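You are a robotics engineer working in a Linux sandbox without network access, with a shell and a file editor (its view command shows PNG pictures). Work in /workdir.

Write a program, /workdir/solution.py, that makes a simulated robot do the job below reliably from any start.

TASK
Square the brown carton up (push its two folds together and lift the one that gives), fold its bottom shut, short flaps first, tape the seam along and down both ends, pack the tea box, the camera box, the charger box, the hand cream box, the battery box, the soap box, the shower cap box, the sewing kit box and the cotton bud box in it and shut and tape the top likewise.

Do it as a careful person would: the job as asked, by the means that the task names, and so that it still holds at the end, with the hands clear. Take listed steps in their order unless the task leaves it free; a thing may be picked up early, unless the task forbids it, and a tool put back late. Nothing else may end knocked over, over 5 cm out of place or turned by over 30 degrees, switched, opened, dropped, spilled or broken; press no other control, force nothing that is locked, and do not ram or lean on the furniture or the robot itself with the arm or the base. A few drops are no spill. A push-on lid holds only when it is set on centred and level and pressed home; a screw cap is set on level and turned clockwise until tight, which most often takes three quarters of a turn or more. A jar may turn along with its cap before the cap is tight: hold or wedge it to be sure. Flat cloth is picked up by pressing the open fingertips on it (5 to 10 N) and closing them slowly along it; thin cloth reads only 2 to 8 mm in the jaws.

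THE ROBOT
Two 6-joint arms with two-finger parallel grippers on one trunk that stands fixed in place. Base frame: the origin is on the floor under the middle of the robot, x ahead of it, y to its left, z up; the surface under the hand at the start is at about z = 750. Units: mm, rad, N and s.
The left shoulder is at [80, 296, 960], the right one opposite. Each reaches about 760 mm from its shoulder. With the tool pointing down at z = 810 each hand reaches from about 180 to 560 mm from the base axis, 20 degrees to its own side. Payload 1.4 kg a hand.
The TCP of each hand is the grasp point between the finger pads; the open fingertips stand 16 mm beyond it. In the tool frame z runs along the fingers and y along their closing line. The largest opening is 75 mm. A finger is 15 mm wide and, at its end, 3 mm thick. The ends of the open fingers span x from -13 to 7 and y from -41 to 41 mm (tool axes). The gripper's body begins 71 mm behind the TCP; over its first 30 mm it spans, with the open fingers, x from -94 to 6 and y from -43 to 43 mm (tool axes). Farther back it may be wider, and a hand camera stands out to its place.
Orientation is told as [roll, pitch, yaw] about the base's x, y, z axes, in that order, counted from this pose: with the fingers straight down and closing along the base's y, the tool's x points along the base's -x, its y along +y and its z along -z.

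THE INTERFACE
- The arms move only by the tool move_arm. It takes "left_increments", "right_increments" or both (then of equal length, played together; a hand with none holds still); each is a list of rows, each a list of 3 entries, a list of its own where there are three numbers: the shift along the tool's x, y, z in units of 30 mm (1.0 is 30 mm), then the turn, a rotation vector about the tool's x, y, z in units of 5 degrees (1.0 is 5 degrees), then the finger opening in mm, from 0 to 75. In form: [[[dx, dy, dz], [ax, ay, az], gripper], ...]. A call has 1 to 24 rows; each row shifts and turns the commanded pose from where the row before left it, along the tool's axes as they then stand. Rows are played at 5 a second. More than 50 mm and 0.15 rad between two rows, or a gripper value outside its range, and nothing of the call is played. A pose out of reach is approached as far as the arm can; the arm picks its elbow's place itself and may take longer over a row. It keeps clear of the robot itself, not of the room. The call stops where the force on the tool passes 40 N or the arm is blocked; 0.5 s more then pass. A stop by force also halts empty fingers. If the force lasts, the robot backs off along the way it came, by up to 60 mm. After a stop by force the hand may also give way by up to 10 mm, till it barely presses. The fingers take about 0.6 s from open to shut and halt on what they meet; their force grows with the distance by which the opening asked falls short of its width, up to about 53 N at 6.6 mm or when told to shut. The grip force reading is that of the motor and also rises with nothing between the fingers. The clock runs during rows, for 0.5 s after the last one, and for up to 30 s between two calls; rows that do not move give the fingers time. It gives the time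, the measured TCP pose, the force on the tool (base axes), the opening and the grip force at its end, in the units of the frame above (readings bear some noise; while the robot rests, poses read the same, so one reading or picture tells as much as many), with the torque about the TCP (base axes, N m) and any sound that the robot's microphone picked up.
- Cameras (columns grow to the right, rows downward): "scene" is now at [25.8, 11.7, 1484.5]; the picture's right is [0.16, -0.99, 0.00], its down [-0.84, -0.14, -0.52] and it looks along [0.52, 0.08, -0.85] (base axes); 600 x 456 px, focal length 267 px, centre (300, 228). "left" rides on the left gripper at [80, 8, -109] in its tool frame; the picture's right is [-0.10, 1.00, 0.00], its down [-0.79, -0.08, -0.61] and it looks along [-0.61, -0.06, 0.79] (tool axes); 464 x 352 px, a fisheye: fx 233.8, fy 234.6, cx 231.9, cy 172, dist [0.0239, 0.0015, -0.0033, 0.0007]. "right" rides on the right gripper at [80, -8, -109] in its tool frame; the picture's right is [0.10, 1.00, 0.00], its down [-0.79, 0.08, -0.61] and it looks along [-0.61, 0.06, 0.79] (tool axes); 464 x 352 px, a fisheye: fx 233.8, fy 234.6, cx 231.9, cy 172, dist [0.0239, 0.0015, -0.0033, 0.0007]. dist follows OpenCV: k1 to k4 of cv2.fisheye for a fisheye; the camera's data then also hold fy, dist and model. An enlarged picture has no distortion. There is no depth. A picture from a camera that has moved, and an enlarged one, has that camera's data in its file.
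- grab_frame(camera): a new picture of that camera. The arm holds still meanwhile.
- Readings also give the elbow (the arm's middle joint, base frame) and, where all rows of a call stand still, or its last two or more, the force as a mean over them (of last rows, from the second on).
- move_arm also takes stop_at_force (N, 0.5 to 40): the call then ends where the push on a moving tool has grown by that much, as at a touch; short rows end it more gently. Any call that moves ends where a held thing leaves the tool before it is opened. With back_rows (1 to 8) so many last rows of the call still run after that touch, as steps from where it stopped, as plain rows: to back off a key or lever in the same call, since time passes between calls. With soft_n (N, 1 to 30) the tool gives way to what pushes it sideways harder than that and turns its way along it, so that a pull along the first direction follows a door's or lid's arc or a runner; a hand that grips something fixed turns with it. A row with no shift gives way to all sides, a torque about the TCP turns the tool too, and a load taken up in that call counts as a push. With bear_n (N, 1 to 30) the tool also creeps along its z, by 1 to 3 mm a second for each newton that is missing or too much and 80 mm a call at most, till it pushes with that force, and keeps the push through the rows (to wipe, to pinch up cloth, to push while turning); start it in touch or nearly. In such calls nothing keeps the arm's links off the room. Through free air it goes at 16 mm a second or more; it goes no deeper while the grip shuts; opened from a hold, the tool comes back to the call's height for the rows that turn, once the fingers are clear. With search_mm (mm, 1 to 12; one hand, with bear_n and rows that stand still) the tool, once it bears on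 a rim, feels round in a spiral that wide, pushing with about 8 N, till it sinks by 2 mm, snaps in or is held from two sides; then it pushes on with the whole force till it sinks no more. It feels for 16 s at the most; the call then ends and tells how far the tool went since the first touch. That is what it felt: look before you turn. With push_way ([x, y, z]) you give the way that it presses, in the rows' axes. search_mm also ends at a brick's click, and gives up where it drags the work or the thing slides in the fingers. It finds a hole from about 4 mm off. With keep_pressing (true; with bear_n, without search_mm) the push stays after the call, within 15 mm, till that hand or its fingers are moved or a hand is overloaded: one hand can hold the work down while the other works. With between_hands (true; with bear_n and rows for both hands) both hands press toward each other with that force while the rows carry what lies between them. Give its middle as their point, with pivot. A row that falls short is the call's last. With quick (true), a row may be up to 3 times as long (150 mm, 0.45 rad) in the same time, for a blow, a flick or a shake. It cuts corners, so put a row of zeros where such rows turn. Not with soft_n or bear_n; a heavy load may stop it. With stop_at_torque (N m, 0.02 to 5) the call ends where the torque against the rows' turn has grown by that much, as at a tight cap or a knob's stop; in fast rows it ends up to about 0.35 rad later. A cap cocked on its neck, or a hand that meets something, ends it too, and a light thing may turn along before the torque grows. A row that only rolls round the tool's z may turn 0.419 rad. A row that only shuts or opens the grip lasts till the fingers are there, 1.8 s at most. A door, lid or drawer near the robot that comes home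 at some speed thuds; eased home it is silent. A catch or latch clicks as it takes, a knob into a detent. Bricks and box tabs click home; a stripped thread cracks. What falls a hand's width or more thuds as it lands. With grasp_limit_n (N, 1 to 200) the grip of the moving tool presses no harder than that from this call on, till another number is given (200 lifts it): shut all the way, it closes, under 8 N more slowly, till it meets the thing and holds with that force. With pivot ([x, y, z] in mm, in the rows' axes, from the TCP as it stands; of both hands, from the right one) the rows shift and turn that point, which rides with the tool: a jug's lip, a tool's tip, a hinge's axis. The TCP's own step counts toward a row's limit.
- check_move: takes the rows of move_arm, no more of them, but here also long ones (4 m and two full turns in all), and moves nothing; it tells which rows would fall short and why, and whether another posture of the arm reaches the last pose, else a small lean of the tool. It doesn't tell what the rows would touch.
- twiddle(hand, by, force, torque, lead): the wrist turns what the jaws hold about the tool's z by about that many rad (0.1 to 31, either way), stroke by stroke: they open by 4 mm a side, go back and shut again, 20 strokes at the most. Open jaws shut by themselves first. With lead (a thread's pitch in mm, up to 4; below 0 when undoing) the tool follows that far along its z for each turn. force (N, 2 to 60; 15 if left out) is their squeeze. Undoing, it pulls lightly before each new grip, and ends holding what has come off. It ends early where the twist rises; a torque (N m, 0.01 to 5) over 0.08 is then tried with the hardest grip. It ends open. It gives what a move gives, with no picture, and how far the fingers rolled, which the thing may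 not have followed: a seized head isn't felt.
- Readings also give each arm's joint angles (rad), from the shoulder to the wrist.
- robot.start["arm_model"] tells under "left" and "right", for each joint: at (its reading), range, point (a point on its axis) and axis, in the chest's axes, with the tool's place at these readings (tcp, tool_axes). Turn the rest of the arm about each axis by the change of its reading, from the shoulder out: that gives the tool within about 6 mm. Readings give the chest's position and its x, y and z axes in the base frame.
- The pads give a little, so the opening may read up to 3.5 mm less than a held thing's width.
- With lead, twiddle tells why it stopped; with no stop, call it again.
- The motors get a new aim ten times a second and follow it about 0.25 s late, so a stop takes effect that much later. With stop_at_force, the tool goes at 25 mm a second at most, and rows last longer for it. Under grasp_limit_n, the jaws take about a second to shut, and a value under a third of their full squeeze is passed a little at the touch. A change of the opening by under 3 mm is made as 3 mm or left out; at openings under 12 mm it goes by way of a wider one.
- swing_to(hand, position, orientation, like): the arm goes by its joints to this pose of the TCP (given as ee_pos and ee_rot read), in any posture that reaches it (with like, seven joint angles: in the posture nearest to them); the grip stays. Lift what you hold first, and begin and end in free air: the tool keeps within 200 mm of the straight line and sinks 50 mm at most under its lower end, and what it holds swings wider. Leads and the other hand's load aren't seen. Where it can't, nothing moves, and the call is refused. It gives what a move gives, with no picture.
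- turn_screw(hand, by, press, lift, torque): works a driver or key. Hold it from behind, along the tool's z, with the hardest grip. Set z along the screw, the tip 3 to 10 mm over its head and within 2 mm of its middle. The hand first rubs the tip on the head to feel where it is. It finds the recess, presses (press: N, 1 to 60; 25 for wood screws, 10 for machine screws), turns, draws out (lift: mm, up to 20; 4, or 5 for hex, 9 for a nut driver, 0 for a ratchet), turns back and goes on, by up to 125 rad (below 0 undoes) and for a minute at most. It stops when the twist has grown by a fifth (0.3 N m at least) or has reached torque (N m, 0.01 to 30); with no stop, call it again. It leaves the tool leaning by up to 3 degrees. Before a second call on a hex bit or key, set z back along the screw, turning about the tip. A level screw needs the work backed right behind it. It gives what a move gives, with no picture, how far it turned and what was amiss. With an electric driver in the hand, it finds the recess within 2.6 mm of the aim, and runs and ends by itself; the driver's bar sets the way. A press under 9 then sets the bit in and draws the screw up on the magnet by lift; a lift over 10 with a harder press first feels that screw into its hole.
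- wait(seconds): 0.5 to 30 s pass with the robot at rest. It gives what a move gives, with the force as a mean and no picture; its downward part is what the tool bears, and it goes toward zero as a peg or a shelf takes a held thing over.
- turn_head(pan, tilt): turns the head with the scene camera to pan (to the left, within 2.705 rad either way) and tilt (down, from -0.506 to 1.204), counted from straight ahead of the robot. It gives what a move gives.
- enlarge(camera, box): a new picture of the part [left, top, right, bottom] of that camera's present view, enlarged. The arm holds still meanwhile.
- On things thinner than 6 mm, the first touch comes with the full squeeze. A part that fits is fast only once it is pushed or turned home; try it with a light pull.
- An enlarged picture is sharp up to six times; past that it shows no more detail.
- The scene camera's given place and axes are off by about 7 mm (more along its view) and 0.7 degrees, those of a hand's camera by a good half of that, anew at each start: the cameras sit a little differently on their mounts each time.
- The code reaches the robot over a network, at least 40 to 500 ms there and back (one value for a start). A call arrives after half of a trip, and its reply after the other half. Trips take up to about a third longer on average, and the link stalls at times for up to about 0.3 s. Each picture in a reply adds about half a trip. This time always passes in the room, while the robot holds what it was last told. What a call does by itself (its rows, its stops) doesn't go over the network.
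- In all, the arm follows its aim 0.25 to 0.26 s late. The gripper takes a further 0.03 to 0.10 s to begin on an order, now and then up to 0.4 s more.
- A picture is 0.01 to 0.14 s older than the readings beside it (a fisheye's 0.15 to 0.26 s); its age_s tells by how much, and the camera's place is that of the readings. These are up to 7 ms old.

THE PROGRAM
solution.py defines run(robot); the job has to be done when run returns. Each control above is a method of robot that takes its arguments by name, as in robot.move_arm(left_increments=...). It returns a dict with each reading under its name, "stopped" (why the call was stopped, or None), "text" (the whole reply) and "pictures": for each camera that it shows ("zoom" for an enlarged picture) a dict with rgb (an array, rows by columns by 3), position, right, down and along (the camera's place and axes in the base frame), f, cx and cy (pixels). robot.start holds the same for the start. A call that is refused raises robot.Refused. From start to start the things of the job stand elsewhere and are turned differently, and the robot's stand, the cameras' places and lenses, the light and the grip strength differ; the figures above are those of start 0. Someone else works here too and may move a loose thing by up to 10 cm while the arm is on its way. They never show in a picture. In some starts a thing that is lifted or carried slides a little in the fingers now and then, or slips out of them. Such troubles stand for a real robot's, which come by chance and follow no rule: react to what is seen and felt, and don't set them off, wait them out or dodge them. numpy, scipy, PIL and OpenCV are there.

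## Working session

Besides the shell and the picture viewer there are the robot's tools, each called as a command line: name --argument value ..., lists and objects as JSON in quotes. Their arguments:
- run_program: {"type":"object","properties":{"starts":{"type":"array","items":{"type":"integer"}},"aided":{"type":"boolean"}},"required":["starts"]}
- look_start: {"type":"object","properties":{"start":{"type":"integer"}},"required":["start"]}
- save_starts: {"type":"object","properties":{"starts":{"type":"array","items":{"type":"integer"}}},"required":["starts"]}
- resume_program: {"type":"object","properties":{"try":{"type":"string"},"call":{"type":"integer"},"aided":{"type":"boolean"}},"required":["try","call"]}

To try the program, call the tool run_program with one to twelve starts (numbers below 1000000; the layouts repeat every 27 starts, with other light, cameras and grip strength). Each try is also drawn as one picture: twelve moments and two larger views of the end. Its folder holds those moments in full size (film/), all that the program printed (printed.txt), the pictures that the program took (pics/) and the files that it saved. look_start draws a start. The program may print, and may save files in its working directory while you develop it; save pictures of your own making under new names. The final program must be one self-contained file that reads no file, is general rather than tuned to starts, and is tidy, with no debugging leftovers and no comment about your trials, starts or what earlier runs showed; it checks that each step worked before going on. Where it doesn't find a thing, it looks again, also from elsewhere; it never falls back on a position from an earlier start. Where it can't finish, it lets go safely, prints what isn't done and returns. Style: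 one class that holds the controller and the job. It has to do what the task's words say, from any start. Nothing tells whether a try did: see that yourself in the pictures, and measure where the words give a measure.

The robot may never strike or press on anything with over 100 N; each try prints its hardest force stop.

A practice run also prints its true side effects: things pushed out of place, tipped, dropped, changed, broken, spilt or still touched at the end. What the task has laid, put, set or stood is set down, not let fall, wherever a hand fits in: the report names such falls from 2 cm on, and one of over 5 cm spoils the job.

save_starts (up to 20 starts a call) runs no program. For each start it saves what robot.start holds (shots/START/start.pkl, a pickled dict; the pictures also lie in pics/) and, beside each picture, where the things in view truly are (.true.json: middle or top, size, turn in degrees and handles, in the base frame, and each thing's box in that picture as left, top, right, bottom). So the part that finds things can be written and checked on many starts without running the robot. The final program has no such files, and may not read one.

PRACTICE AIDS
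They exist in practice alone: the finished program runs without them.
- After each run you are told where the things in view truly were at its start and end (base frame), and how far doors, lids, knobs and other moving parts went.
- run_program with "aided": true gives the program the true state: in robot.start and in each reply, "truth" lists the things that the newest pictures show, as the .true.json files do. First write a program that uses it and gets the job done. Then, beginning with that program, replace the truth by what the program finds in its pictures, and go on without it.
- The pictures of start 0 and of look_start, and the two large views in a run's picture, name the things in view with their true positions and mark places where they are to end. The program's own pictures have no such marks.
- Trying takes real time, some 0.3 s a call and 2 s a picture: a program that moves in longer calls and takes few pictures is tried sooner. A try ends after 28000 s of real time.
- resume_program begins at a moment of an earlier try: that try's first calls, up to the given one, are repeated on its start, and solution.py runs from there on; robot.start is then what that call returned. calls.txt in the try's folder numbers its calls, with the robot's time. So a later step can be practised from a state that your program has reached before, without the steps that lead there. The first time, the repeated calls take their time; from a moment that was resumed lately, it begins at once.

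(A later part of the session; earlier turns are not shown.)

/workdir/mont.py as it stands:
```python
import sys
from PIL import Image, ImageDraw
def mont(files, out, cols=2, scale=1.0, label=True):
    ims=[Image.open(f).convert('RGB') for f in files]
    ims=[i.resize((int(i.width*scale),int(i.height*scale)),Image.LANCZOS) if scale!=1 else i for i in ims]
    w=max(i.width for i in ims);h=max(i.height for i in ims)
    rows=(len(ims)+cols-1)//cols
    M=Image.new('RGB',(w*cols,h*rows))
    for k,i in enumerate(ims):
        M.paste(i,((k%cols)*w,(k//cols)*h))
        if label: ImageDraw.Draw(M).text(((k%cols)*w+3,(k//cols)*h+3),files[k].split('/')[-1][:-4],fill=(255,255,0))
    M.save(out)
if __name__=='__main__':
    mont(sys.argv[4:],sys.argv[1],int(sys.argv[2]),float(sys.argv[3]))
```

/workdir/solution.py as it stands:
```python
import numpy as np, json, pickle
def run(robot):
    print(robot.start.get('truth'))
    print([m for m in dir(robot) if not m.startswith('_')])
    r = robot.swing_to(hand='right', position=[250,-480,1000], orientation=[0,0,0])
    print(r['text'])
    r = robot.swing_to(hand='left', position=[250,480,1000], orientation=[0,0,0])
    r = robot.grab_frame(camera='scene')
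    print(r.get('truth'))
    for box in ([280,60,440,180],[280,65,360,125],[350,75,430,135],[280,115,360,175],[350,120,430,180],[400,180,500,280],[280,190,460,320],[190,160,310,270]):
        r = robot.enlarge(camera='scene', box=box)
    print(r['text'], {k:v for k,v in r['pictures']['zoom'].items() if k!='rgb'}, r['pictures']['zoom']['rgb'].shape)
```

View /workdir/tmp/a.png

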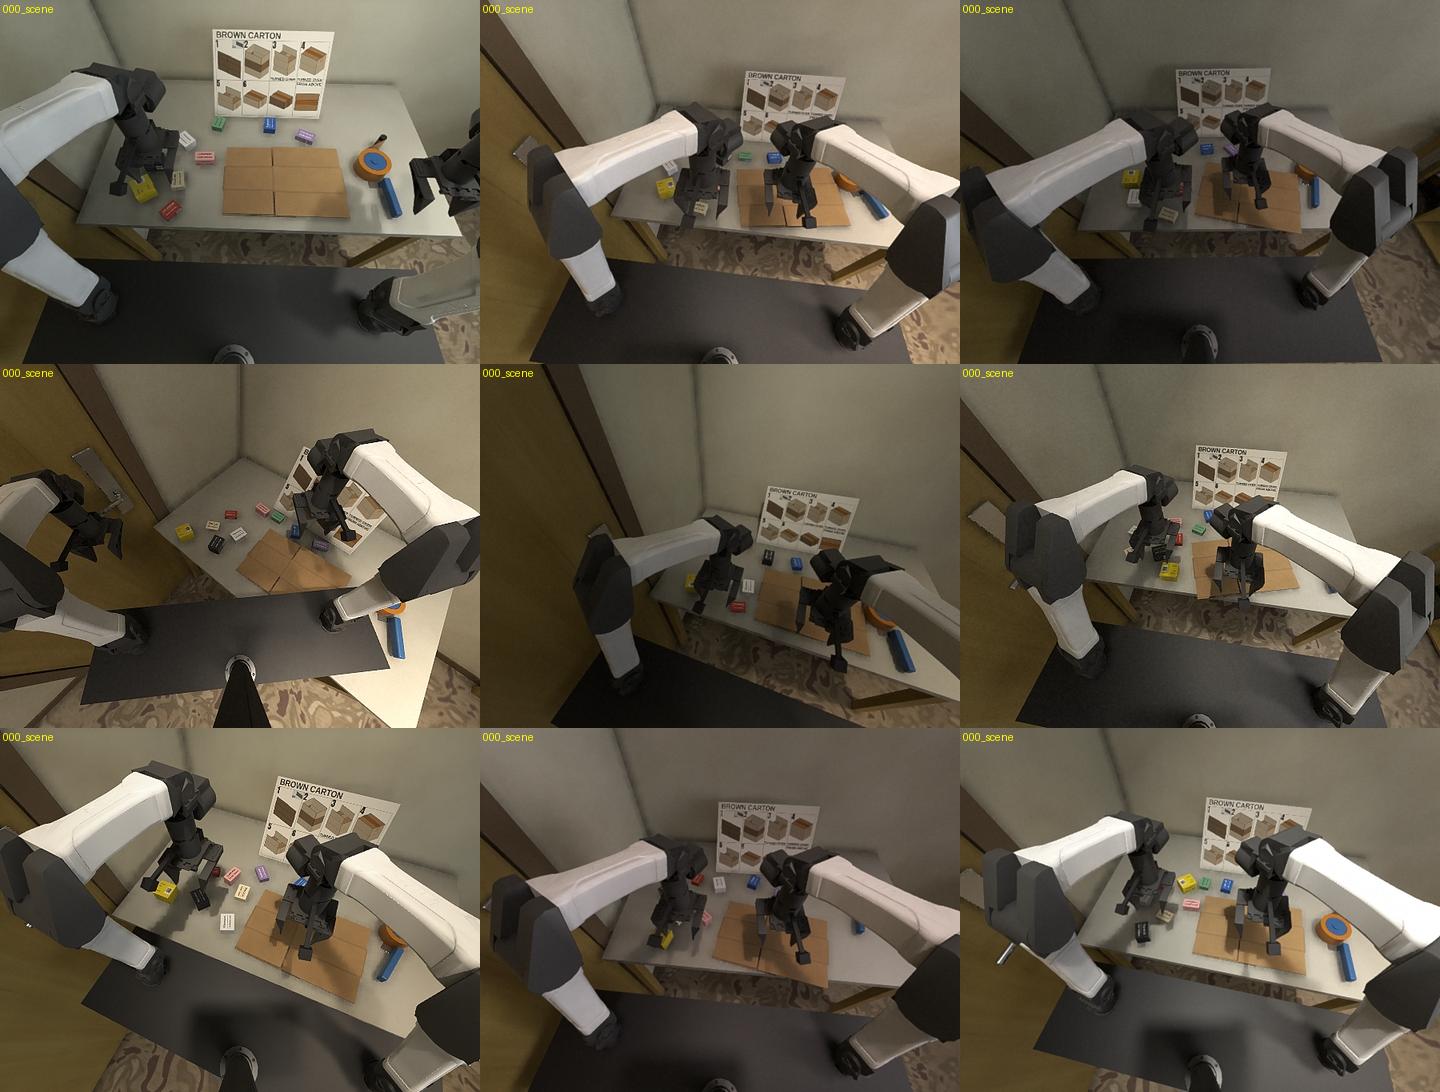

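```bash
cd /workdir; python3 -c "
import numpy, scipy, cv2, PIL, sys; print(sys.version, numpy.__version__, scipy.__version__, cv2.__version__)"; pip list 2>/dev/null | head -40; which gcc g++ ffmpeg; python3 - <<'EOF'
import pickle, numpy as np
for s in [0,1,4,5,7,27]:
    d=pickle.load(open(f'shots/{s}/start.pkl','rb'))
    print(s,d['left_ee_pos'],d['left_ee_rot'],d['right_ee_pos'],d['right_ee_rot'],d['chest position'],d['head pan, tilt'], d['pictures']['scene']['f'], d['pictures']['left']['f'], d['pictures']['scene']['position'])
EOF
```

```text
3.13.15 (main, Aug  5 2026, 12:25:43) [GCC 15.3.0] 2.3.5 1.16.1 4.12.0
0 [320.0, 230.7, 1007.0] [-0.009, -0.004, -0.002] [318.9, -92.8, 970.7] [0.009, 0.005, 0.005] [0.3, 0.1, 960.1] [0.161, 1.019] 267.2 233.8 [  25.8   11.7 1484.5]
1 [332.3, 212.0, 970.4] [0.012, 0.011, -0.003] [272.0, -448.6, 968.4] [-0.007, 0.012, -0.004] [0.1, -0.0, 959.9] [0.035, 1.04] 303.9 233.8 [  25.2    2.5 1483. ]
4 [301.2, 392.0, 970.4] [0.011, 0.014, 0.003] [299.5, -256.1, 1026.6] [0.009, -0.002, 0.0] [0.2, -0.0, 960.0] [-0.101, 1.075] 226.7 233.8 [  22.3   -6.9 1480.5]
5 [304.6, 139.0, 970.9] [0.002, -0.005, -0.004] [293.8, -151.4, 970.3] [-0.002, 0.019, 0.01] [0.1, 0.0, 960.0] [0.326, 0.801] 238.1 233.8 [  35.7   27.7 1501.9]
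7 [277.4, 276.8, 1016.2] [-0.005, 0.017, -0.002] [272.3, -24.3, 971.5] [-0.002, -0.005, 0.007] [-0.1, 0.0, 960.0] [0.396, 1.066] 276.0 233.8 [  17.9   26.7 1481.1]
27 [346.3, 188.2, 971.1] [-0.009, -0.002, -0.002] [312.4, -112.3, 970.8] [0.009, 0.003, 0.006] [-0.1, 0.1, 960.2] [0.133, 1.016] 269.2 233.8 [  26.3    9.6 1484.8]which: no gcc in (/usr/local/sbin:/usr/local/bin:/usr/sbin:/usr/bin:/sbin:/bin)
which: no g++ in (/usr/local/sbin:/usr/local/bin:/usr/sbin:/usr/bin:/sbin:/bin)
which: no ffmpeg in (/usr/local/sbin:/usr/local/bin:/usr/sbin:/usr/bin:/sbin:/bin)
```

```bash
cd /workdir; mkdir -p dev
cat > dev/kin.py <<'EOF'
import numpy as np, pickle
from scipy.spatial.transform import Rotation as Rot
R0=np.diag([-1.,1,-1])
def rpy(r,p,y): return Rot.from_euler('xyz',[r,p,y]).as_matrix()@R0
def torpy(R): return Rot.from_matrix(R@R0).as_euler('xyz')
def rv(v): return Rot.from_rotvec(v).as_matrix()
class Arm:
    def __init__(s,m,chest):
        k=[0,1,3,4,5,6]
        s.at=np.array(m['at'])[k]; s.rng=np.array(m['range'])[k]
        s.pt=np.array(m['point'])[k]+chest; s.ax=np.array(m['axis'])[k]; s.ax/=np.linalg.norm(s.ax,axis=1)[:,None]
        s.tcp=np.array(m['tcp'])+chest; s.R=Rot.from_matrix(np.array(m['tool_axes']).T).as_matrix()
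    def fk(s,q,full=False):
        R=np.eye(3);t=np.zeros(3);P=[];A=[]
        for i in range(6):
            p=R@s.pt[i]+t;a=R@s.ax[i];P.append(p);A.append(a)
            Q=rv(a*(q[i]-s.at[i]));R=Q@R;t=Q@(t-p)+p
        if full: return R@s.tcp+t,R@s.R,np.array(P),np.array(A)
        return R@s.tcp+t,R@s.R
    def ik(s,p,R,q=None,it=60):
        q=s.at.copy() if q is None else np.array(q,float)
        for _ in range(it):
            pp,RR,P,A=s.fk(q,True)
            e=np.r_[p-pp,200*Rot.from_matrix(R@RR.T).as_rotvec()]
            if np.linalg.norm(e)<0.05: break
            J=np.vstack([np.cross(A,pp-P).T,200*A.T])
            dq=np.linalg.solve(J.T@J+25*np.eye(6),J.T@e)
            dq*=min(1,0.4/np.abs(dq).max())
            q=np.clip(q+dq,s.rng[:,0],s.rng[:,1])
        return q,np.linalg.norm(e)
def arms(start=0):
    d=pickle.load(open(f'/workdir/shots/{start}/start.pkl','rb'))
    return {h:Arm(d['arm_model'][h],np.array(d['chest position'])) for h in ('left','right')}
if __name__=='__main__':
    A=arms()
    np.set_printoptions(precision=3,suppress=True,linewidth=150)
    for h in A:
        print(h); 
        for x in A[h].fk([0,0,np.pi/2,0,np.pi/2,0],True): print(x)
        d=pickle.load(open(f'/workdir/shots/4/start.pkl','rb'))
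        q=np.array(d[h+'_joint angles'])[[0,1,3,4,5,6]]
        p,R=A[h].fk(q);print(p,torpy(R),d[h+'_ee_pos'],d[h+'_ee_rot'])
    a=A['right']
    for z in (760,850,950,1050):
        print('z',z)
        for x in range(750,150,-50):
            print(x,''.join('#' if a.ik(np.array([x,y,z]),rpy(0,0,0))[1]<1 else '.' for y in range(400,-700,-50)))
EOF
python3 dev/kin.py
```

```text
left
[ 565.691  300.136 1240.128]
[[-0.  0.  1.]
 [-0.  1. -0.]
 [-1. -0. -0.]]
[[  60.3    300.1    919.2  ]
 [  80.29   300.067  960.1  ]
 [  80.318  300.109 1224.079]
 [ 325.322  300.118 1284.122]
 [ 399.323  300.126 1323.608]
 [ 434.625  300.117 1284.144]]
[[ 0.  0. -1.]
 [ 0.  1.  0.]
 [ 0.  1.  0.]
 [ 0.  1. -0.]
 [ 0. -0.  1.]
 [-1.  0.  0.]]
[301.535 392.287 970.544] [0.01  0.014 0.003] [301.2, 392.0, 970.4] [0.011, 0.014, 0.003]
right
[ 565.57  -299.848 1240.215]
[[ 0. -0.  1.]
 [-0.  1.  0.]
 [-1. -0.  0.]]
[[  60.3   -299.9    919.2  ]
 [  80.242 -299.89   960.1  ]
 [  80.312 -299.855 1224.182]
 [ 325.251 -299.866 1284.194]
 [ 399.286 -299.902 1323.736]
 [ 434.553 -299.911 1284.184]]
[[ 0.  0.  1.]
 [ 0.  1.  0.]
 [ 0.  1. -0.]
 [ 0.  1. -0.]
 [ 0. -0. -1.]
 [ 1.  0.  0.]]
[ 299.636 -256.12  1026.87 ] [ 0.009 -0.002  0.   ] [299.5, -256.1, 1026.6] [0.009, -0.002, 0.0]
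z 760
750 ......................
700 ......................
650 ......................
600 ......................
550 .............###......
500 ..........#########...
450 ........#############.
400 .......###############
350 ......################
300 .....#################
250 .....#################
200 ....##################
z 850
750 ......................
700 ......................
650 ......................
600 ......................
550 ......................
500 ...........#######....
450 .........###########..
400 ........#############.
350 .......###############
300 ......################
250 .....#################
200 .....#################
z 950
750 ......................
700 ......................
650 ......................
600 ......................
550 ......................
500 ......................
450 ...........#######....
400 .........###########..
350 ........#############.
300 .......###############
250 .......###############
200 ......################
z 1050
750 ......................
700 ......................
650 ......................
600 ......................
550 ......................
500 ......................
450 ......................
400 ......................
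350 ......................
300 ......................
250 ......................
200 ......................
```

```bash
cd /workdir; cat > dev/base.py <<'EOF'
import numpy as np, pickle, json, time
from scipy.spatial.transform import Rotation as Rot
np.set_printoptions(precision=2,suppress=True,linewidth=170)
R0=np.diag([-1.,1,-1])
def rpy(r,p,y): return Rot.from_euler('xyz',[r,p,y]).as_matrix()@R0
def deg(r,p,y): return rpy(*np.radians([r,p,y]))
def torpy(R): return Rot.from_matrix(R@R0).as_euler('xyz')
def rv(v): return Rot.from_rotvec(v).as_matrix()
def logR(R): return Rot.from_matrix(R).as_rotvec()
def V(*a): return np.array(a,float)
def unit(v): return np.asarray(v,float)/np.linalg.norm(v)
def axes(z,y):
    z=unit(z); y=unit(y-z*(z@y)); return np.c_[np.cross(y,z),y,z]
class B:
    def __init__(s,robot):
        s.robot=robot; s.r=robot.start; s.cmd={}; s.grip={}; s.T={}
        s.note(s.r)
        for h in ('left','right'):
            s.cmd[h]=s.pose(h); s.grip[h]=min(75,s.r[h+'_opening'])
    def note(s,r):
        if 'left_ee_pos' in r: s.r=r
        for t in r.get('truth') or []: s.T[t['name']]=t
        return r
    def pose(s,h): return np.array(s.r[h+'_ee_pos']),rpy(*s.r[h+'_ee_rot'])
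    def show(s,h,tag=''):
        p,R=s.pose(h); c,C=s.cmd[h]
        print(f"{tag} t={s.r['t']} {h} p={p} rpy={np.degrees(torpy(R))} err={p-c} {np.degrees(logR(R@C.T))} F={s.r[h+'_wrist_force']} Tq={s.r[h+'_wrist_torque']} op={s.r[h+'_opening']} gf={s.r[h+'_gripper_force']} stop={s.r.get('stopped')}")
    def swing(s,h,p,R,**k):
        s.note(s.robot.swing_to(hand=h,position=[float(x) for x in p],orientation=[float(x) for x in torpy(R)],**k)); s.cmd[h]=(np.array(p,float),R)
    def rows(s,h,pts,n):
        p0,R0_=s.cmd[h]; g0=s.grip[h]; out=[]
        for (p,R,g),m in zip(pts,n):
            w=logR(R0_.T@R)
            for i in range(m):
                Ri=R0_@rv(w*i/m)
                out.append([list(map(float,Ri.T@(p-p0)/m/30)),list(map(float,w/m/np.radians(5))),float(g)])
            p0,R0_=p,R
        return out
    def go(s,step=25,turn=0.1,opts={},**tg):
        """tg: hand=(p,R,g) or list of them"""
        W={}
        for h,v in tg.items():
            v=v if isinstance(v,list) else [v]
            p0,R=s.cmd[h]; g=s.grip[h]; W[h]=[]
            for w in v:
                w=tuple(w)+(None,)*(3-len(w))
                p0=p0 if w[0] is None else np.array(w[0],float); R=R if w[1] is None else w[1]; g=g if w[2] is None else w[2]
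                W[h].append((p0,R,g))
        N=[1]*len(next(iter(W.values())))
        for h in W:
            p0,R=s.cmd[h]; g0=s.grip[h]
            for i,(p,Q,g) in enumerate(W[h]):
                N[i]=max(N[i],int(np.ceil(np.linalg.norm(p-p0)/step-1e-6)),int(np.ceil(np.linalg.norm(logR(R.T@Q))/turn)), 4 if abs(g-g0)>1 else 1); p0,R,g0=p,Q,g
        rows={h:s.rows(h,W[h],N) for h in W}
        n=sum(N)
        for i in range(0,n,24):
            r=s.note(s.robot.move_arm(**{h+'_increments':rows[h][i:i+24] for h in W},**opts))
            if r['stopped']: break
        for h in W:
            s.cmd[h]=W[h][-1][:2]; s.grip[h]=W[h][-1][2]
            if r['stopped']: print('STOP',r['stopped']); s.cmd[h]=s.pose(h)
        return r
    def pic(s,c='scene'): return s.note(s.robot.grab_frame(camera=c))['pictures'][c]
    def zoom(s,box,c='scene'): return s.note(s.robot.enlarge(camera=c,box=[int(b) for b in box]))['pictures']['zoom']
    def truth(s,*keys):
        for n,t in s.T.items():
            if any(k in n for k in keys): print('   ',n,{k:v for k,v in t.items() if k not in('name','moves','shut_open','box')})
EOF
cat > dev/mk.sh <<'EOF'
#!/bin/sh
cat /workdir/dev/base.py "$@" > /workdir/solution.py
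EOF
chmod +x dev/mk.sh
cat > dev/e1.py <<'EOF'
def run(robot):
    s=B(robot)
    import os; print(os.getcwd(), os.listdir('.'))
    s.show('right')
    for i in range(3):
        r=s.note(robot.move_arm(right_increments=[[[0,0,0],[0,0,0],75]])); s.show('right')
    print(r['text'], r['pictures'].keys())
    s.go(right=(V(400,-400,950),deg(0,0,0))); s.show('right')
    for i in range(3):
        r=s.note(robot.move_arm(right_increments=[[[0,0,0],[0,0,0],75]])); s.show('right')
    s.go(right=(V(480,-400,900),deg(0,0,0))); s.show('right')
    s.pic('right');s.truth('gun')
    s.go(right=(V(580,-400,880),deg(0,-20,0))); s.show('right')
    s.pic('right')
    s.zoom([130,20,330,220],'right')
    s.go(right=(V(500,-460,880),deg(0,-20,60))); s.show('right')
    s.pic('right')
    s.go(right=(V(620,-300,870),deg(0,-40,0))); s.show('right')
    s.pic('right')
    s.go(right=(V(560,-420,870),deg(0,-60,20))); s.show('right')
    s.pic('right')
EOF
dev/mk.sh dev/e1.py
```

```text
(no output)
```

run_program --starts '[1]' --aided true

```text
start 1: the program ran to its end; ended at 17 s after 18 calls; force stops 0; side effects: none; picture: runs/005_start1/film.png
truly, at the start (base frame, mm): brown carton middle [470.0, -60.0, 752.0], turned -90.0 degrees; tea box middle [409.0, 318.0, 773.0], turned -147.0 degrees; brown carton inside top [425.0, -60.0, 838.0], turned -90.0 degrees; camera box middle [517.0, 304.0, 772.0], turned 94.0 degrees; charger box middle [616.0, 211.0, 767.0], turned -134.0 degrees; hand cream box middle [540.0, 130.0, 768.0], turned -87.0 degrees; battery box middle [711.0, -104.0, 764.0], turned -3.0 degrees; soap box middle [449.0, 214.0, 762.0], turned 11.0 degrees; shower cap box middle [713.0, 95.0, 762.0], turned -14.0 degrees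; sewing kit box middle [340.0, 221.0, 760.0], turned 140.0 degrees; cotton bud box middle [660.0, -239.0, 761.0], turned 65.0 degrees; blue tape gun middle [488.0, -461.0, 779.0], turned 2.0 degrees; brown carton back bottom flap middle [376.0, -230.0, 762.0], turned to 0.0 degrees (shut 90.0, open 0.0); brown carton left bottom flap middle [380.0, -25.0, 759.0], turned to 0.0 degrees (shut 90.0, open 0.0); brown carton left wall middle [470.0, -25.0, 759.0], turned to 2.0 degrees (shut 90.0, open 0.0); brown carton front bottom flap middle [376.0, -60.0, 752.0], turned to 0.0 degrees (shut 90.0, open 0.0)
truly, at the end (base frame, mm): brown carton middle [470.0, -60.0, 752.0], turned -90.0 degrees; tea box middle [409.0, 318.0, 773.0], turned -147.0 degrees; brown carton inside top [425.0, -60.0, 838.0], turned -90.0 degrees; camera box middle [517.0, 304.0, 772.0], turned 94.0 degrees; charger box middle [616.0, 211.0, 767.0], turned -134.0 degrees; hand cream box middle [540.0, 130.0, 768.0], turned -87.0 degrees; battery box middle [711.0, -104.0, 764.0], turned -3.0 degrees; soap box middle [449.0, 214.0, 762.0], turned 11.0 degrees; shower cap box middle [713.0, 95.0, 762.0], turned -14.0 degrees; sewing kit box middle [340.0, 221.0, 760.0], turned 140.0 degrees; cotton bud box middle [660.0, -239.0, 761.0], turned 65.0 degrees; blue tape gun middle [488.0, -461.0, 779.0], turned 2.0 degrees; brown carton right top flap middle [560.0, -265.0, 755.0], turned to -0.0 degrees (shut 90.0, open 0.0); brown carton right wall middle [470.0, -265.0, 755.0], turned to 2.0 degrees (shut 90.0, open 0.0); brown carton back top flap middle [564.0, -230.0, 762.0], turned to 0.0 degrees (shut 90.0, open 0.0); brown carton back wall middle [470.0, -230.0, 762.0], turned to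 178.0 degrees (shut 90.0, open 0.0)
truly, parts that move: brown carton back bottom flap turns from 90 (shut) to 0 (open) degrees: 0 at the start, 0 to 0 on the way, 0 at the end; brown carton left bottom flap turns from 90 (shut) to 0 (open) degrees: 0 at the start, 0 to 0 on the way, 0 at the end; brown carton left wall turns from 90 (shut) to 0 (open) degrees: 2 at the start, 2 to 2 on the way, 2 at the end; brown carton front bottom flap turns from 90 (shut) to 0 (open) degrees: 0 at the start, 0 to 0 on the way, 0 at the end; brown carton back wall turns from 90 (shut) to 0 (open) degrees: 178 at the start, 178 to 178 on the way, 178 at the end; brown carton back top flap turns from 90 (shut) to 0 (open) degrees: 0 at the start, 0 to 0 on the way, 0 at the end; brown carton right wall turns from 90 (shut) to 0 (open) degrees: 2 at the start, 2 to 2 on the way, 2 at the end; brown carton right bottom flap turns from 90 (shut) to 0 (open) degrees: -0 at the start, -0 to -0 on the way, -0 at the end

left_mean force: [-0.04, 0.29, -0.22]
left_wrist_torque: [0.01, 0.01, -0.01]
left_opening: 75.0
left_gripper_force: 0.0
left_joint angles: [0.276, 0.227, 0.0, 1.611, 1.318, 1.58, 0.272]
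left_elbow: [135.9, 278.2, 1217.0]
right_ee_pos: [272.3, -448.4, 968.4]
right_ee_rot: [-0.007, 0.012, -0.002]
right_wrist_force: [0.5, -0.4, 0.4]
right_mean force: [0.19, -0.4, 0.07]
right_wrist_torque: [0.01, -0.01, -0.02]
right_opening: 75.0
right_gripper_force: 0.1
right_joint angles: [-0.518, 0.098, 0.0, 1.77, 1.279, 1.583, -0.517]
right_elbow: [99.9, -323.1, 1223.0]
right joints allow a turn about the tool's z of: [2.793, -1.571]
chest position: [0.1, -0.0, 959.9]
chest axes: [[1.0, 0.0, 0.0], [0.0, 1.0, 0.0], [0.0, 0.0, 1.0]]
head pan, tilt: [0.035, 1.04] dict_keys([])
 t=4.1 right p=[ 397.9 -402.7  951.7] rpy=[-0.4  -0.23  0.11] err=[-2.1 -2.7  1.7] [-0.4  -0.23  0.11] F=[-7.0, 1.1, -2.5] Tq=[-0.06, -0.06, 0.06] op=75.0 gf=0.1 stop=None
 t=4.9 right p=[ 398.3 -402.7  951.7] rpy=[-0.4  -0.34  0.11] err=[-1.7 -2.7  1.7] [-0.4  -0.34  0.11] F=[-5.5, 1.1, -1.9] Tq=[-0.01, -0.01, 0.05] op=75.0 gf=0.1 stop=None
 t=5.7 right p=[ 398.3 -402.7  951.7] rpy=[-0.4  -0.34  0.11] err=[-1.7 -2.7  1.7] [-0.4  -0.34  0.11] F=[-4.1, -0.1, -1.2] Tq=[-0.02, -0.05, 0.02] op=75.0 gf=0.2 stop=None
 t=6.4 right p=[ 398.3 -402.7  951.7] rpy=[-0.4  -0.34  0.11] err=[-1.7 -2.7  1.7] [-0.4  -0.34  0.11] F=[-5.5, 0.5, -1.0] Tq=[-0.02, -0.05, 0.03] op=75.0 gf=0.1 stop=None
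 t=7.9 right p=[ 479.4 -402.2  902.3] rpy=[-0.29 -0.52  0.17] err=[-0.6 -2.2  2.3] [-0.29 -0.52  0.17] F=[-11.7, 1.6, -2.9] Tq=[0.02, -0.09, 0.03] op=75.0 gf=0.0 stop=None
    blue tape gun {'centre': [488.0, -461.0, 779.0], 'size': [307.0, 125.0, 58.0], 'yaw': 2.0, 'tilt': 0, 'foot_top_z': [750.0, 808.0], 'handles': [[395.0, -482.0, 779.0]]}
 t=9.6 right p=[ 577.8 -402.4  883. ] rpy=[ -0.52 -19.94   0.29] err=[-2.2 -2.4  3. ] [-0.48  0.06  0.11] F=[4.5, -1.4, 1.5] Tq=[-0.04, 0.08, 0.02] op=75.0 gf=0.1 stop=None
 t=12.5 right p=[ 501.6 -459.3  872.7] rpy=[  0.52 -19.71  59.82] err=[ 1.6  0.7 -7.3] [-0.01  0.57 -0.01] F=[3.7, -2.1, 1.3] Tq=[-0.05, -0.01, -0.04] op=75.0 gf=0.1 stop=None
 t=15.4 right p=[ 618.4 -300.   876.1] rpy=[  0.   -40.28   0.52] err=[-1.6  0.   6.1] [ 0.   -0.28  0.52] F=[-7.8, -1.1, 0.0] Tq=[-0.02, 0.01, 0.1] op=75.0 gf=0.1 stop=None
 t=17.3 right p=[ 559.6 -418.4  861.4] rpy=[  2.18 -58.79  17.88] err=[-0.4  1.6 -8.6] [ 0.65  1.51 -0.25] F=[4.1, -1.1, -0.9] Tq=[0.02, 0.1, -0.08] op=75.0 gf=0.0 stop=None
```

```bash
cd /workdir; D=$(ls -d runs/* | tail -1); cat $D/printed.txt; ls $D/pics/*.png
```

```text
/workdir/runs/005_start1 ['.link', 'solution.py', 'printed.txt', 'pics']
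 t=0.0 right p=[ 272.  -448.6  968.4] rpy=[-0.4   0.69 -0.23] err=[0. 0. 0.] [0. 0. 0.] F=[-0.3, 0.0, -0.2] Tq=[0.01, 0.01, 0.0] op=75.0 gf=0.1 stop=None
 t=0.8 right p=[ 272.3 -448.4  968.4] rpy=[-0.4   0.69 -0.11] err=[0.3 0.2 0. ] [ 0.   -0.    0.11] F=[-0.8, -0.4, 0.7] Tq=[-0.02, 0.01, 0.0] op=75.0 gf=0.0 stop=None
 t=1.5 right p=[ 272.3 -448.4  968.4] rpy=[-0.4   0.69 -0.11] err=[0.3 0.2 0. ] [ 0.   -0.    0.11] F=[-0.8, -0.4, -0.7] Tq=[-0.01, 0.04, 0.02] op=75.0 gf=0.0 stop=None
 t=2.3 right p=[ 272.3 -448.4  968.4] rpy=[-0.4   0.69 -0.11] err=[0.3 0.2 0. ] [ 0.   -0.    0.11] F=[0.5, -0.4, 0.4] Tq=[0.01, -0.01, -0.02] op=75.0 gf=0.1 stop=None
t: 2.3
left_ee_pos: [332.3, 212.4, 970.4]
left_ee_rot: [0.012, 0.011, -0.002]
left_wrist_force: [-0.4, -0.2, 0.4]
left_mean force: [-0.04, 0.29, -0.22]
left_wrist_torque: [0.01, 0.01, -0.01]
left_opening: 75.0
left_gripper_force: 0.0
left_joint angles: [0.276, 0.227, 0.0, 1.611, 1.318, 1.58, 0.272]
left_elbow: [135.9, 278.2, 1217.0]
right_ee_pos: [272.3, -448.4, 968.4]
right_ee_rot: [-0.007, 0.012, -0.002]
right_wrist_force: [0.5, -0.4, 0.4]
right_mean force: [0.19, -0.4, 0.07]
right_wrist_torque: [0.01, -0.01, -0.02]
right_opening: 75.0
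right_gripper_force: 0.1
right_joint angles: [-0.518, 0.098, 0.0, 1.77, 1.279, 1.583, -0.517]
right_elbow: [99.9, -323.1, 1223.0]
right joints allow a turn about the tool's z of: [2.793, -1.571]
chest position: [0.1, -0.0, 959.9]
chest axes: [[1.0, 0.0, 0.0], [0.0, 1.0, 0.0], [0.0, 0.0, 1.0]]
head pan, tilt: [0.035, 1.04] dict_keys([])
 t=4.1 right p=[ 397.9 -402.7  951.7] rpy=[-0.4  -0.23  0.11] err=[-2.1 -2.7  1.7] [-0.4  -0.23  0.11] F=[-7.0, 1.1, -2.5] Tq=[-0.06, -0.06, 0.06] op=75.0 gf=0.1 stop=None
 t=4.9 right p=[ 398.3 -402.7  951.7] rpy=[-0.4  -0.34  0.11] err=[-1.7 -2.7  1.7] [-0.4  -0.34  0.11] F=[-5.5, 1.1, -1.9] Tq=[-0.01, -0.01, 0.05] op=75.0 gf=0.1 stop=None
 t=5.7 right p=[ 398.3 -402.7  951.7] rpy=[-0.4  -0.34  0.11] err=[-1.7 -2.7  1.7] [-0.4  -0.34  0.11] F=[-4.1, -0.1, -1.2] Tq=[-0.02, -0.05, 0.02] op=75.0 gf=0.2 stop=None
 t=6.4 right p=[ 398.3 -402.7  951.7] rpy=[-0.4  -0.34  0.11] err=[-1.7 -2.7  1.7] [-0.4  -0.34  0.11] F=[-5.5, 0.5, -1.0] Tq=[-0.02, -0.05, 0.03] op=75.0 gf=0.1 stop=None
 t=7.9 right p=[ 479.4 -402.2  902.3] rpy=[-0.29 -0.52  0.17] err=[-0.6 -2.2  2.3] [-0.29 -0.52  0.17] F=[-11.7, 1.6, -2.9] Tq=[0.02, -0.09, 0.03] op=75.0 gf=0.0 stop=None
    blue tape gun {'centre': [488.0, -461.0, 779.0], 'size': [307.0, 125.0, 58.0], 'yaw': 2.0, 'tilt': 0, 'foot_top_z': [750.0, 808.0], 'handles': [[395.0, -482.0, 779.0]]}
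 t=9.6 right p=[ 577.8 -402.4  883. ] rpy=[ -0.52 -19.94   0.29] err=[-2.2 -2.4  3. ] [-0.48  0.06  0.11] F=[4.5, -1.4, 1.5] Tq=[-0.04, 0.08, 0.02] op=75.0 gf=0.1 stop=None
 t=12.5 right p=[ 501.6 -459.3  872.7] rpy=[  0.52 -19.71  59.82] err=[ 1.6  0.7 -7.3] [-0.01  0.57 -0.01] F=[3.7, -2.1, 1.3] Tq=[-0.05, -0.01, -0.04] op=75.0 gf=0.1 stop=None
 t=15.4 right p=[ 618.4 -300.   876.1] rpy=[  0.   -40.28   0.52] err=[-1.6  0.   6.1] [ 0.   -0.28  0.52] F=[-7.8, -1.1, 0.0] Tq=[-0.02, 0.01, 0.1] op=75.0 gf=0.1 stop=None
 t=17.3 right p=[ 559.6 -418.4  861.4] rpy=[  2.18 -58.79  17.88] err=[-0.4  1.6 -8.6] [ 0.65  1.51 -0.25] F=[4.1, -1.1, -0.9] Tq=[0.02, 0.1, -0.08] op=75.0 gf=0.0 stop=None
runs/005_start1/pics/000_left.png
runs/005_start1/pics/000_right.png
runs/005_start1/pics/000_scene.png
runs/005_start1/pics/010_right.png
runs/005_start1/pics/012_right.png
runs/005_start1/pics/013_zoom.png
runs/005_start1/pics/016_right.png
runs/005_start1/pics/018_right.png
runs/005_start1/pics/020_right.png
```

```bash
cd /workdir; P=runs/005_start1/pics; python3 mont.py tmp/a.png 3 1.1 $P/010_right.png $P/012_right.png $P/016_right.png $P/018_right.png $P/020_right.png $P/013_zoom.png
```

```text
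(no output)
```

View /workdir/tmp/a.png

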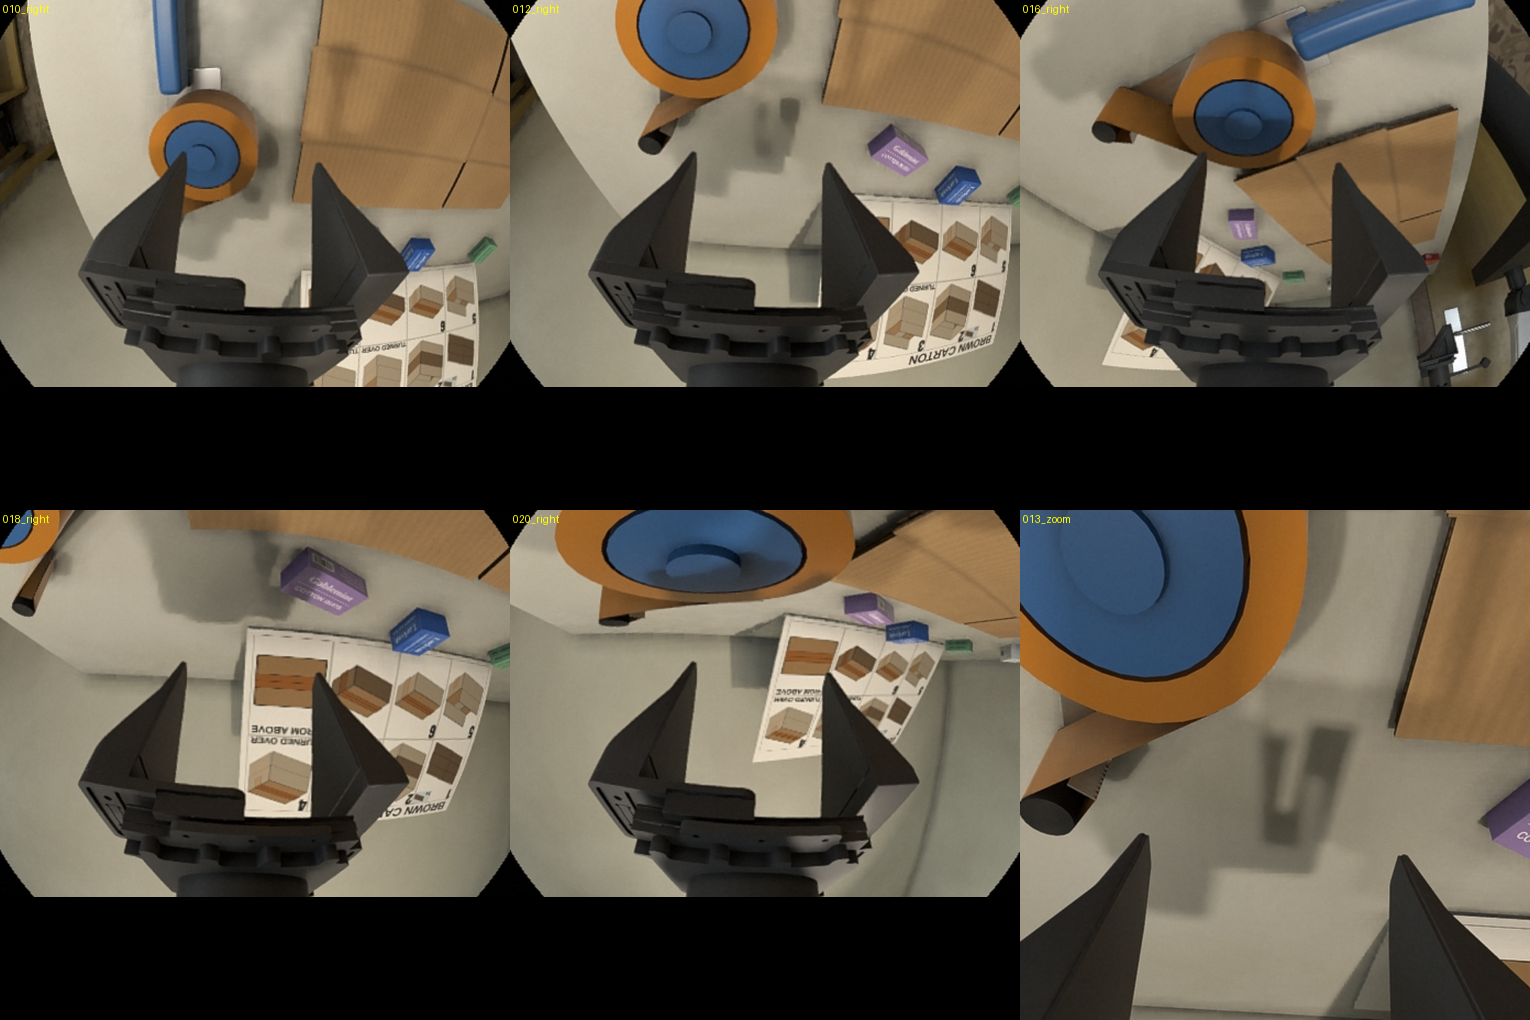

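```bash
cd /workdir; cat > dev/mk.sh <<'EOF'
#!/bin/sh
# loader for development runs: the program is the given files, run in order
cat > /workdir/solution.py <<EOT
import sys, traceback
sys.path.insert(0, '/workdir/dev')
_log = open('log.txt', 'w', buffering=1)
_G = {'__name__': 'exp'}
for _f in "$*".split():
    _src = open('/workdir/' + _f).read()
    open('src_' + _f.split('/')[-1], 'w').write(_src)
    exec(compile(_src, _f, 'exec'), _G)
def run(robot):
    out = sys.stdout
    sys.stdout = _log
    try:
        _G['run'](robot)
    except Exception:
        traceback.print_exc(file=_log); print(traceback.format_exc()[-600:], file=out)
    sys.stdout = out
EOT
EOF
cat > dev/e1.py <<'EOF'
def proj(c,P):
    d=np.asarray(P,float)-c['position']; x,y,z=d@c['right'],d@c['down'],d@c['along']
    return np.array([c['cx']+c['f']*x/z,c['cy']+c['f']*y/z])
def run(robot):
    s=B(robot)
    c=s.r['pictures']['scene']
    def zo(P,w):
        u=proj(c,P); s.zoom([u[0]-w,u[1]-w*.76,u[0]+w,u[1]+w*.76])
    s.go(right=(V(250,-560,950),deg(0,0,0)))
    zo([500,-461,790],70)
    s.go(right=(V(420,-481,850),deg(0,0,0),60)); s.show('right'); s.pic('right')
    s.go(right=(V(420,-481,775),deg(0,0,0),60),step=10); s.show('right'); s.pic('right')
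    s.go(right=(None,None,0)); s.show('right'); s.pic('right');s.truth('gun')
    s.go(right=(V(420,-481,900),),step=10); s.show('right'); s.pic('right');s.truth('gun')
    s.go(right=(V(330,-250,960),deg(0,0,45)),step=15); s.show('right'); s.pic('right');s.truth('gun')
    s.go(right=(V(330,-200,1050),deg(0,-30,60)),step=15); s.show('right'); s.pic('right');s.truth('gun')
    s.pic()
    g=s.T['blue tape gun']; ctr=np.array(g['centre']); h=np.array(g['handles'][0])
    zo(ctr,110); zo(ctr+(ctr-h)*1.1,50)
    s.go(right=(V(400,-200,1050),deg(0,-60,60)),step=15); s.show('right'); s.pic('right');s.truth('gun')
    s.pic()
    g=s.T['blue tape gun']; ctr=np.array(g['centre']); h=np.array(g['handles'][0])
    zo(ctr,110); zo(ctr+(ctr-h)*1.1,50)
EOF
dev/mk.sh dev/base.py dev/e1.py; cat > last.sh <<'EOF'
#!/bin/sh
ls -d /workdir/runs/* | tail -${1:-1} | head -1
EOF
chmod +x last.sh
```

```text
(no output)
```

run_program --starts '[1]' --aided true

```text
start 1: the program ran to its end; ended at 21 s after 22 calls; force stops 0; side effects: post gun is still touched; picture: runs/006_start1/film.png
truly, at the start (base frame, mm): brown carton middle [470.0, -60.0, 752.0], turned -90.0 degrees; tea box middle [409.0, 318.0, 773.0], turned -147.0 degrees; brown carton inside top [425.0, -60.0, 838.0], turned -90.0 degrees; camera box middle [517.0, 304.0, 772.0], turned 94.0 degrees; charger box middle [616.0, 211.0, 767.0], turned -134.0 degrees; hand cream box middle [540.0, 130.0, 768.0], turned -87.0 degrees; battery box middle [711.0, -104.0, 764.0], turned -3.0 degrees; soap box middle [449.0, 214.0, 762.0], turned 11.0 degrees; shower cap box middle [713.0, 95.0, 762.0], turned -14.0 degrees; sewing kit box middle [340.0, 221.0, 760.0], turned 140.0 degrees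; cotton bud box middle [660.0, -239.0, 761.0], turned 65.0 degrees; blue tape gun middle [488.0, -461.0, 779.0], turned 2.0 degrees; brown carton back bottom flap middle [376.0, -230.0, 762.0], turned to 0.0 degrees (shut 90.0, open 0.0); brown carton left bottom flap middle [380.0, -25.0, 759.0], turned to 0.0 degrees (shut 90.0, open 0.0); brown carton left wall middle [470.0, -25.0, 759.0], turned to 2.0 degrees (shut 90.0, open 0.0); brown carton front bottom flap middle [376.0, -60.0, 752.0], turned to 0.0 degrees (shut 90.0, open 0.0)
truly, at the end (base frame, mm): brown carton middle [470.0, -60.0, 752.0], turned -90.0 degrees; tea box middle [409.0, 318.0, 773.0], turned -147.0 degrees; brown carton inside top [425.0, -60.0, 838.0], turned -90.0 degrees; camera box middle [517.0, 304.0, 772.0], turned 94.0 degrees; charger box middle [616.0, 211.0, 767.0], turned -134.0 degrees; hand cream box middle [540.0, 130.0, 768.0], turned -87.0 degrees; battery box middle [711.0, -104.0, 764.0], turned -3.0 degrees; soap box middle [449.0, 214.0, 762.0], turned 11.0 degrees; shower cap box middle [713.0, 95.0, 762.0], turned -14.0 degrees; sewing kit box middle [340.0, 221.0, 760.0], turned 140.0 degrees; cotton bud box middle [660.0, -239.0, 761.0], turned 65.0 degrees; blue tape gun middle [403.0, -166.0, 1075.0], turned 51.0 degrees; brown carton back bottom flap middle [376.0, -230.0, 762.0], turned to 0.0 degrees (shut 90.0, open 0.0); brown carton back wall middle [470.0, -230.0, 762.0], turned to 178.0 degrees (shut 90.0, open 0.0); brown carton front bottom flap middle [376.0, -60.0, 752.0], turned to 0.0 degrees (shut 90.0, open 0.0); brown carton back top flap middle [564.0, -230.0, 762.0], turned to 0.0 degrees (shut 90.0, open 0.0)
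truly, parts that move: brown carton back bottom flap turns from 90 (shut) to 0 (open) degrees: 0 at the start, 0 to 0 on the way, 0 at the end; brown carton left bottom flap turns from 90 (shut) to 0 (open) degrees: 0 at the start, 0 to 0 on the way, 0 at the end; brown carton left wall turns from 90 (shut) to 0 (open) degrees: 2 at the start, 2 to 2 on the way, 2 at the end; brown carton front bottom flap turns from 90 (shut) to 0 (open) degrees: 0 at the start, 0 to 0 on the way, 0 at the end; brown carton left top flap turns from 90 (shut) to 0 (open) degrees: 0 at the start, 0 to 0 on the way, 0 at the end; brown carton back wall turns from 90 (shut) to 0 (open) degrees: 178 at the start, 178 to 178 on the way, 178 at the end; brown carton back top flap turns from 90 (shut) to 0 (open) degrees: 0 at the start, 0 to 0 on the way, 0 at the end; brown carton right bottom flap turns from 90 (shut) to 0 (open) degrees: -0 at the start, -0 to -0 on the way, -0 at the end
```

```bash
cd /workdir; D=$(./last.sh); cat $D/log.txt; ls $D/pics/*.png | xargs -n1 basename | tr '\n' ' '; python3 mont.py tmp/a.png 3 0.9 $D/pics/*zoom.png $(ls $D/pics/*scene.png | tail -1);  python3 mont.py tmp/b.png 3 1 $(ls $D/pics/*right.png | tail -7 | head -6)
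```

```text
 t=4.0 right p=[ 415.5 -480.1  853.1] rpy=[0.   0.11 0.11] err=[-4.5  0.9  3.1] [-0.    0.11  0.11] F=[-6.5, 3.2, 0.1] Tq=[0.0, 0.01, 0.04] op=59.9 gf=0.1 stop=None
 t=6.3 right p=[ 423.6 -483.8  781.9] rpy=[-0.29 -0.69  0.11] err=[ 3.6 -2.8  6.9] [-0.29 -0.69  0.11] F=[-1.8, 0.2, 3.0] Tq=[-0.01, 0.06, 0.03] op=59.9 gf=0.2 stop=None
 t=8.2 right p=[ 422.1 -481.9  781.7] rpy=[ 0.23 -0.4   0.23] err=[ 2.1 -0.9  6.7] [ 0.23 -0.4   0.23] F=[-2.1, -0.1, 4.3] Tq=[0.26, -0.29, -0.04] op=21.8 gf=55.5 stop=None
    blue tape gun {'centre': [488.0, -463.0, 779.0], 'size': [307.0, 125.0, 58.0], 'yaw': -2.0, 'tilt': 1, 'foot_top_z': [750.0, 809.0], 'handles': [[394.0, -477.0, 779.0]]}
 t=11.7 right p=[ 411.1 -478.7  878.2] rpy=[1.6  3.72 0.11] err=[ -8.9   2.3 -21.8] [1.6  3.73 0.06] F=[-4.7, 1.8, -6.0] Tq=[-0.06, 0.24, -0.01] op=21.8 gf=56.4 stop=None
    blue tape gun {'centre': [477.0, -460.0, 870.0], 'size': [307.0, 125.0, 58.0], 'yaw': -2.0, 'tilt': 4, 'foot_top_z': [829.0, 910.0], 'handles': [[383.0, -474.0, 876.0]]}
 t=15.9 right p=[ 328.  -253.3  950.1] rpy=[ 0.69  2.12 45.21] err=[-2.  -3.3 -9.9] [-1.02  1.98  0.19] F=[2.2, 1.4, -4.5] Tq=[-0.29, 0.17, 0.04] op=21.8 gf=56.2 stop=None
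    blue tape gun {'centre': [364.0, -200.0, 944.0], 'size': [307.0, 125.0, 58.0], 'yaw': 43.0, 'tilt': 3, 'foot_top_z': [907.0, 981.0], 'handles': [[308.0, -276.0, 949.0]]}
 t=18.0 right p=[ 319.3 -207.6 1031.5] rpy=[  2.58 -24.81  58.21] err=[-10.7  -7.6 -18.5] [-3.28  4.63 -0.6 ] F=[-2.4, 0.9, -8.2] Tq=[-0.36, 0.14, -0.06] op=21.8 gf=56.1 stop=None
    blue tape gun {'centre': [336.0, -151.0, 1052.0], 'size': [307.0, 125.0, 58.0], 'yaw': 56.0, 'tilt': 23, 'foot_top_z': [962.0, 1142.0], 'handles': [[302.0, -231.0, 1014.0]]}
 t=20.2 right p=[ 393.1 -207.1 1030.6] rpy=[  2.92 -55.23  56.09] err=[ -6.9  -7.1 -19.4] [-3.22  3.85 -1.44] F=[3.2, -0.1, -1.5] Tq=[-0.31, 0.15, -0.07] op=21.8 gf=56.0 stop=None
    blue tape gun {'centre': [403.0, -166.0, 1075.0], 'size': [307.0, 125.0, 58.0], 'yaw': 51.0, 'tilt': 54, 'foot_top_z': [930.0, 1220.0], 'handles': [[382.0, -218.0, 999.0]]}
000_left.png 000_right.png 000_scene.png 002_zoom.png 004_right.png 007_right.png 009_right.png 012_right.png 014_right.png 017_right.png 018_scene.png 019_zoom.png 020_zoom.png 022_right.png 023_scene.png 024_zoom.png 025_zoom.png 
```

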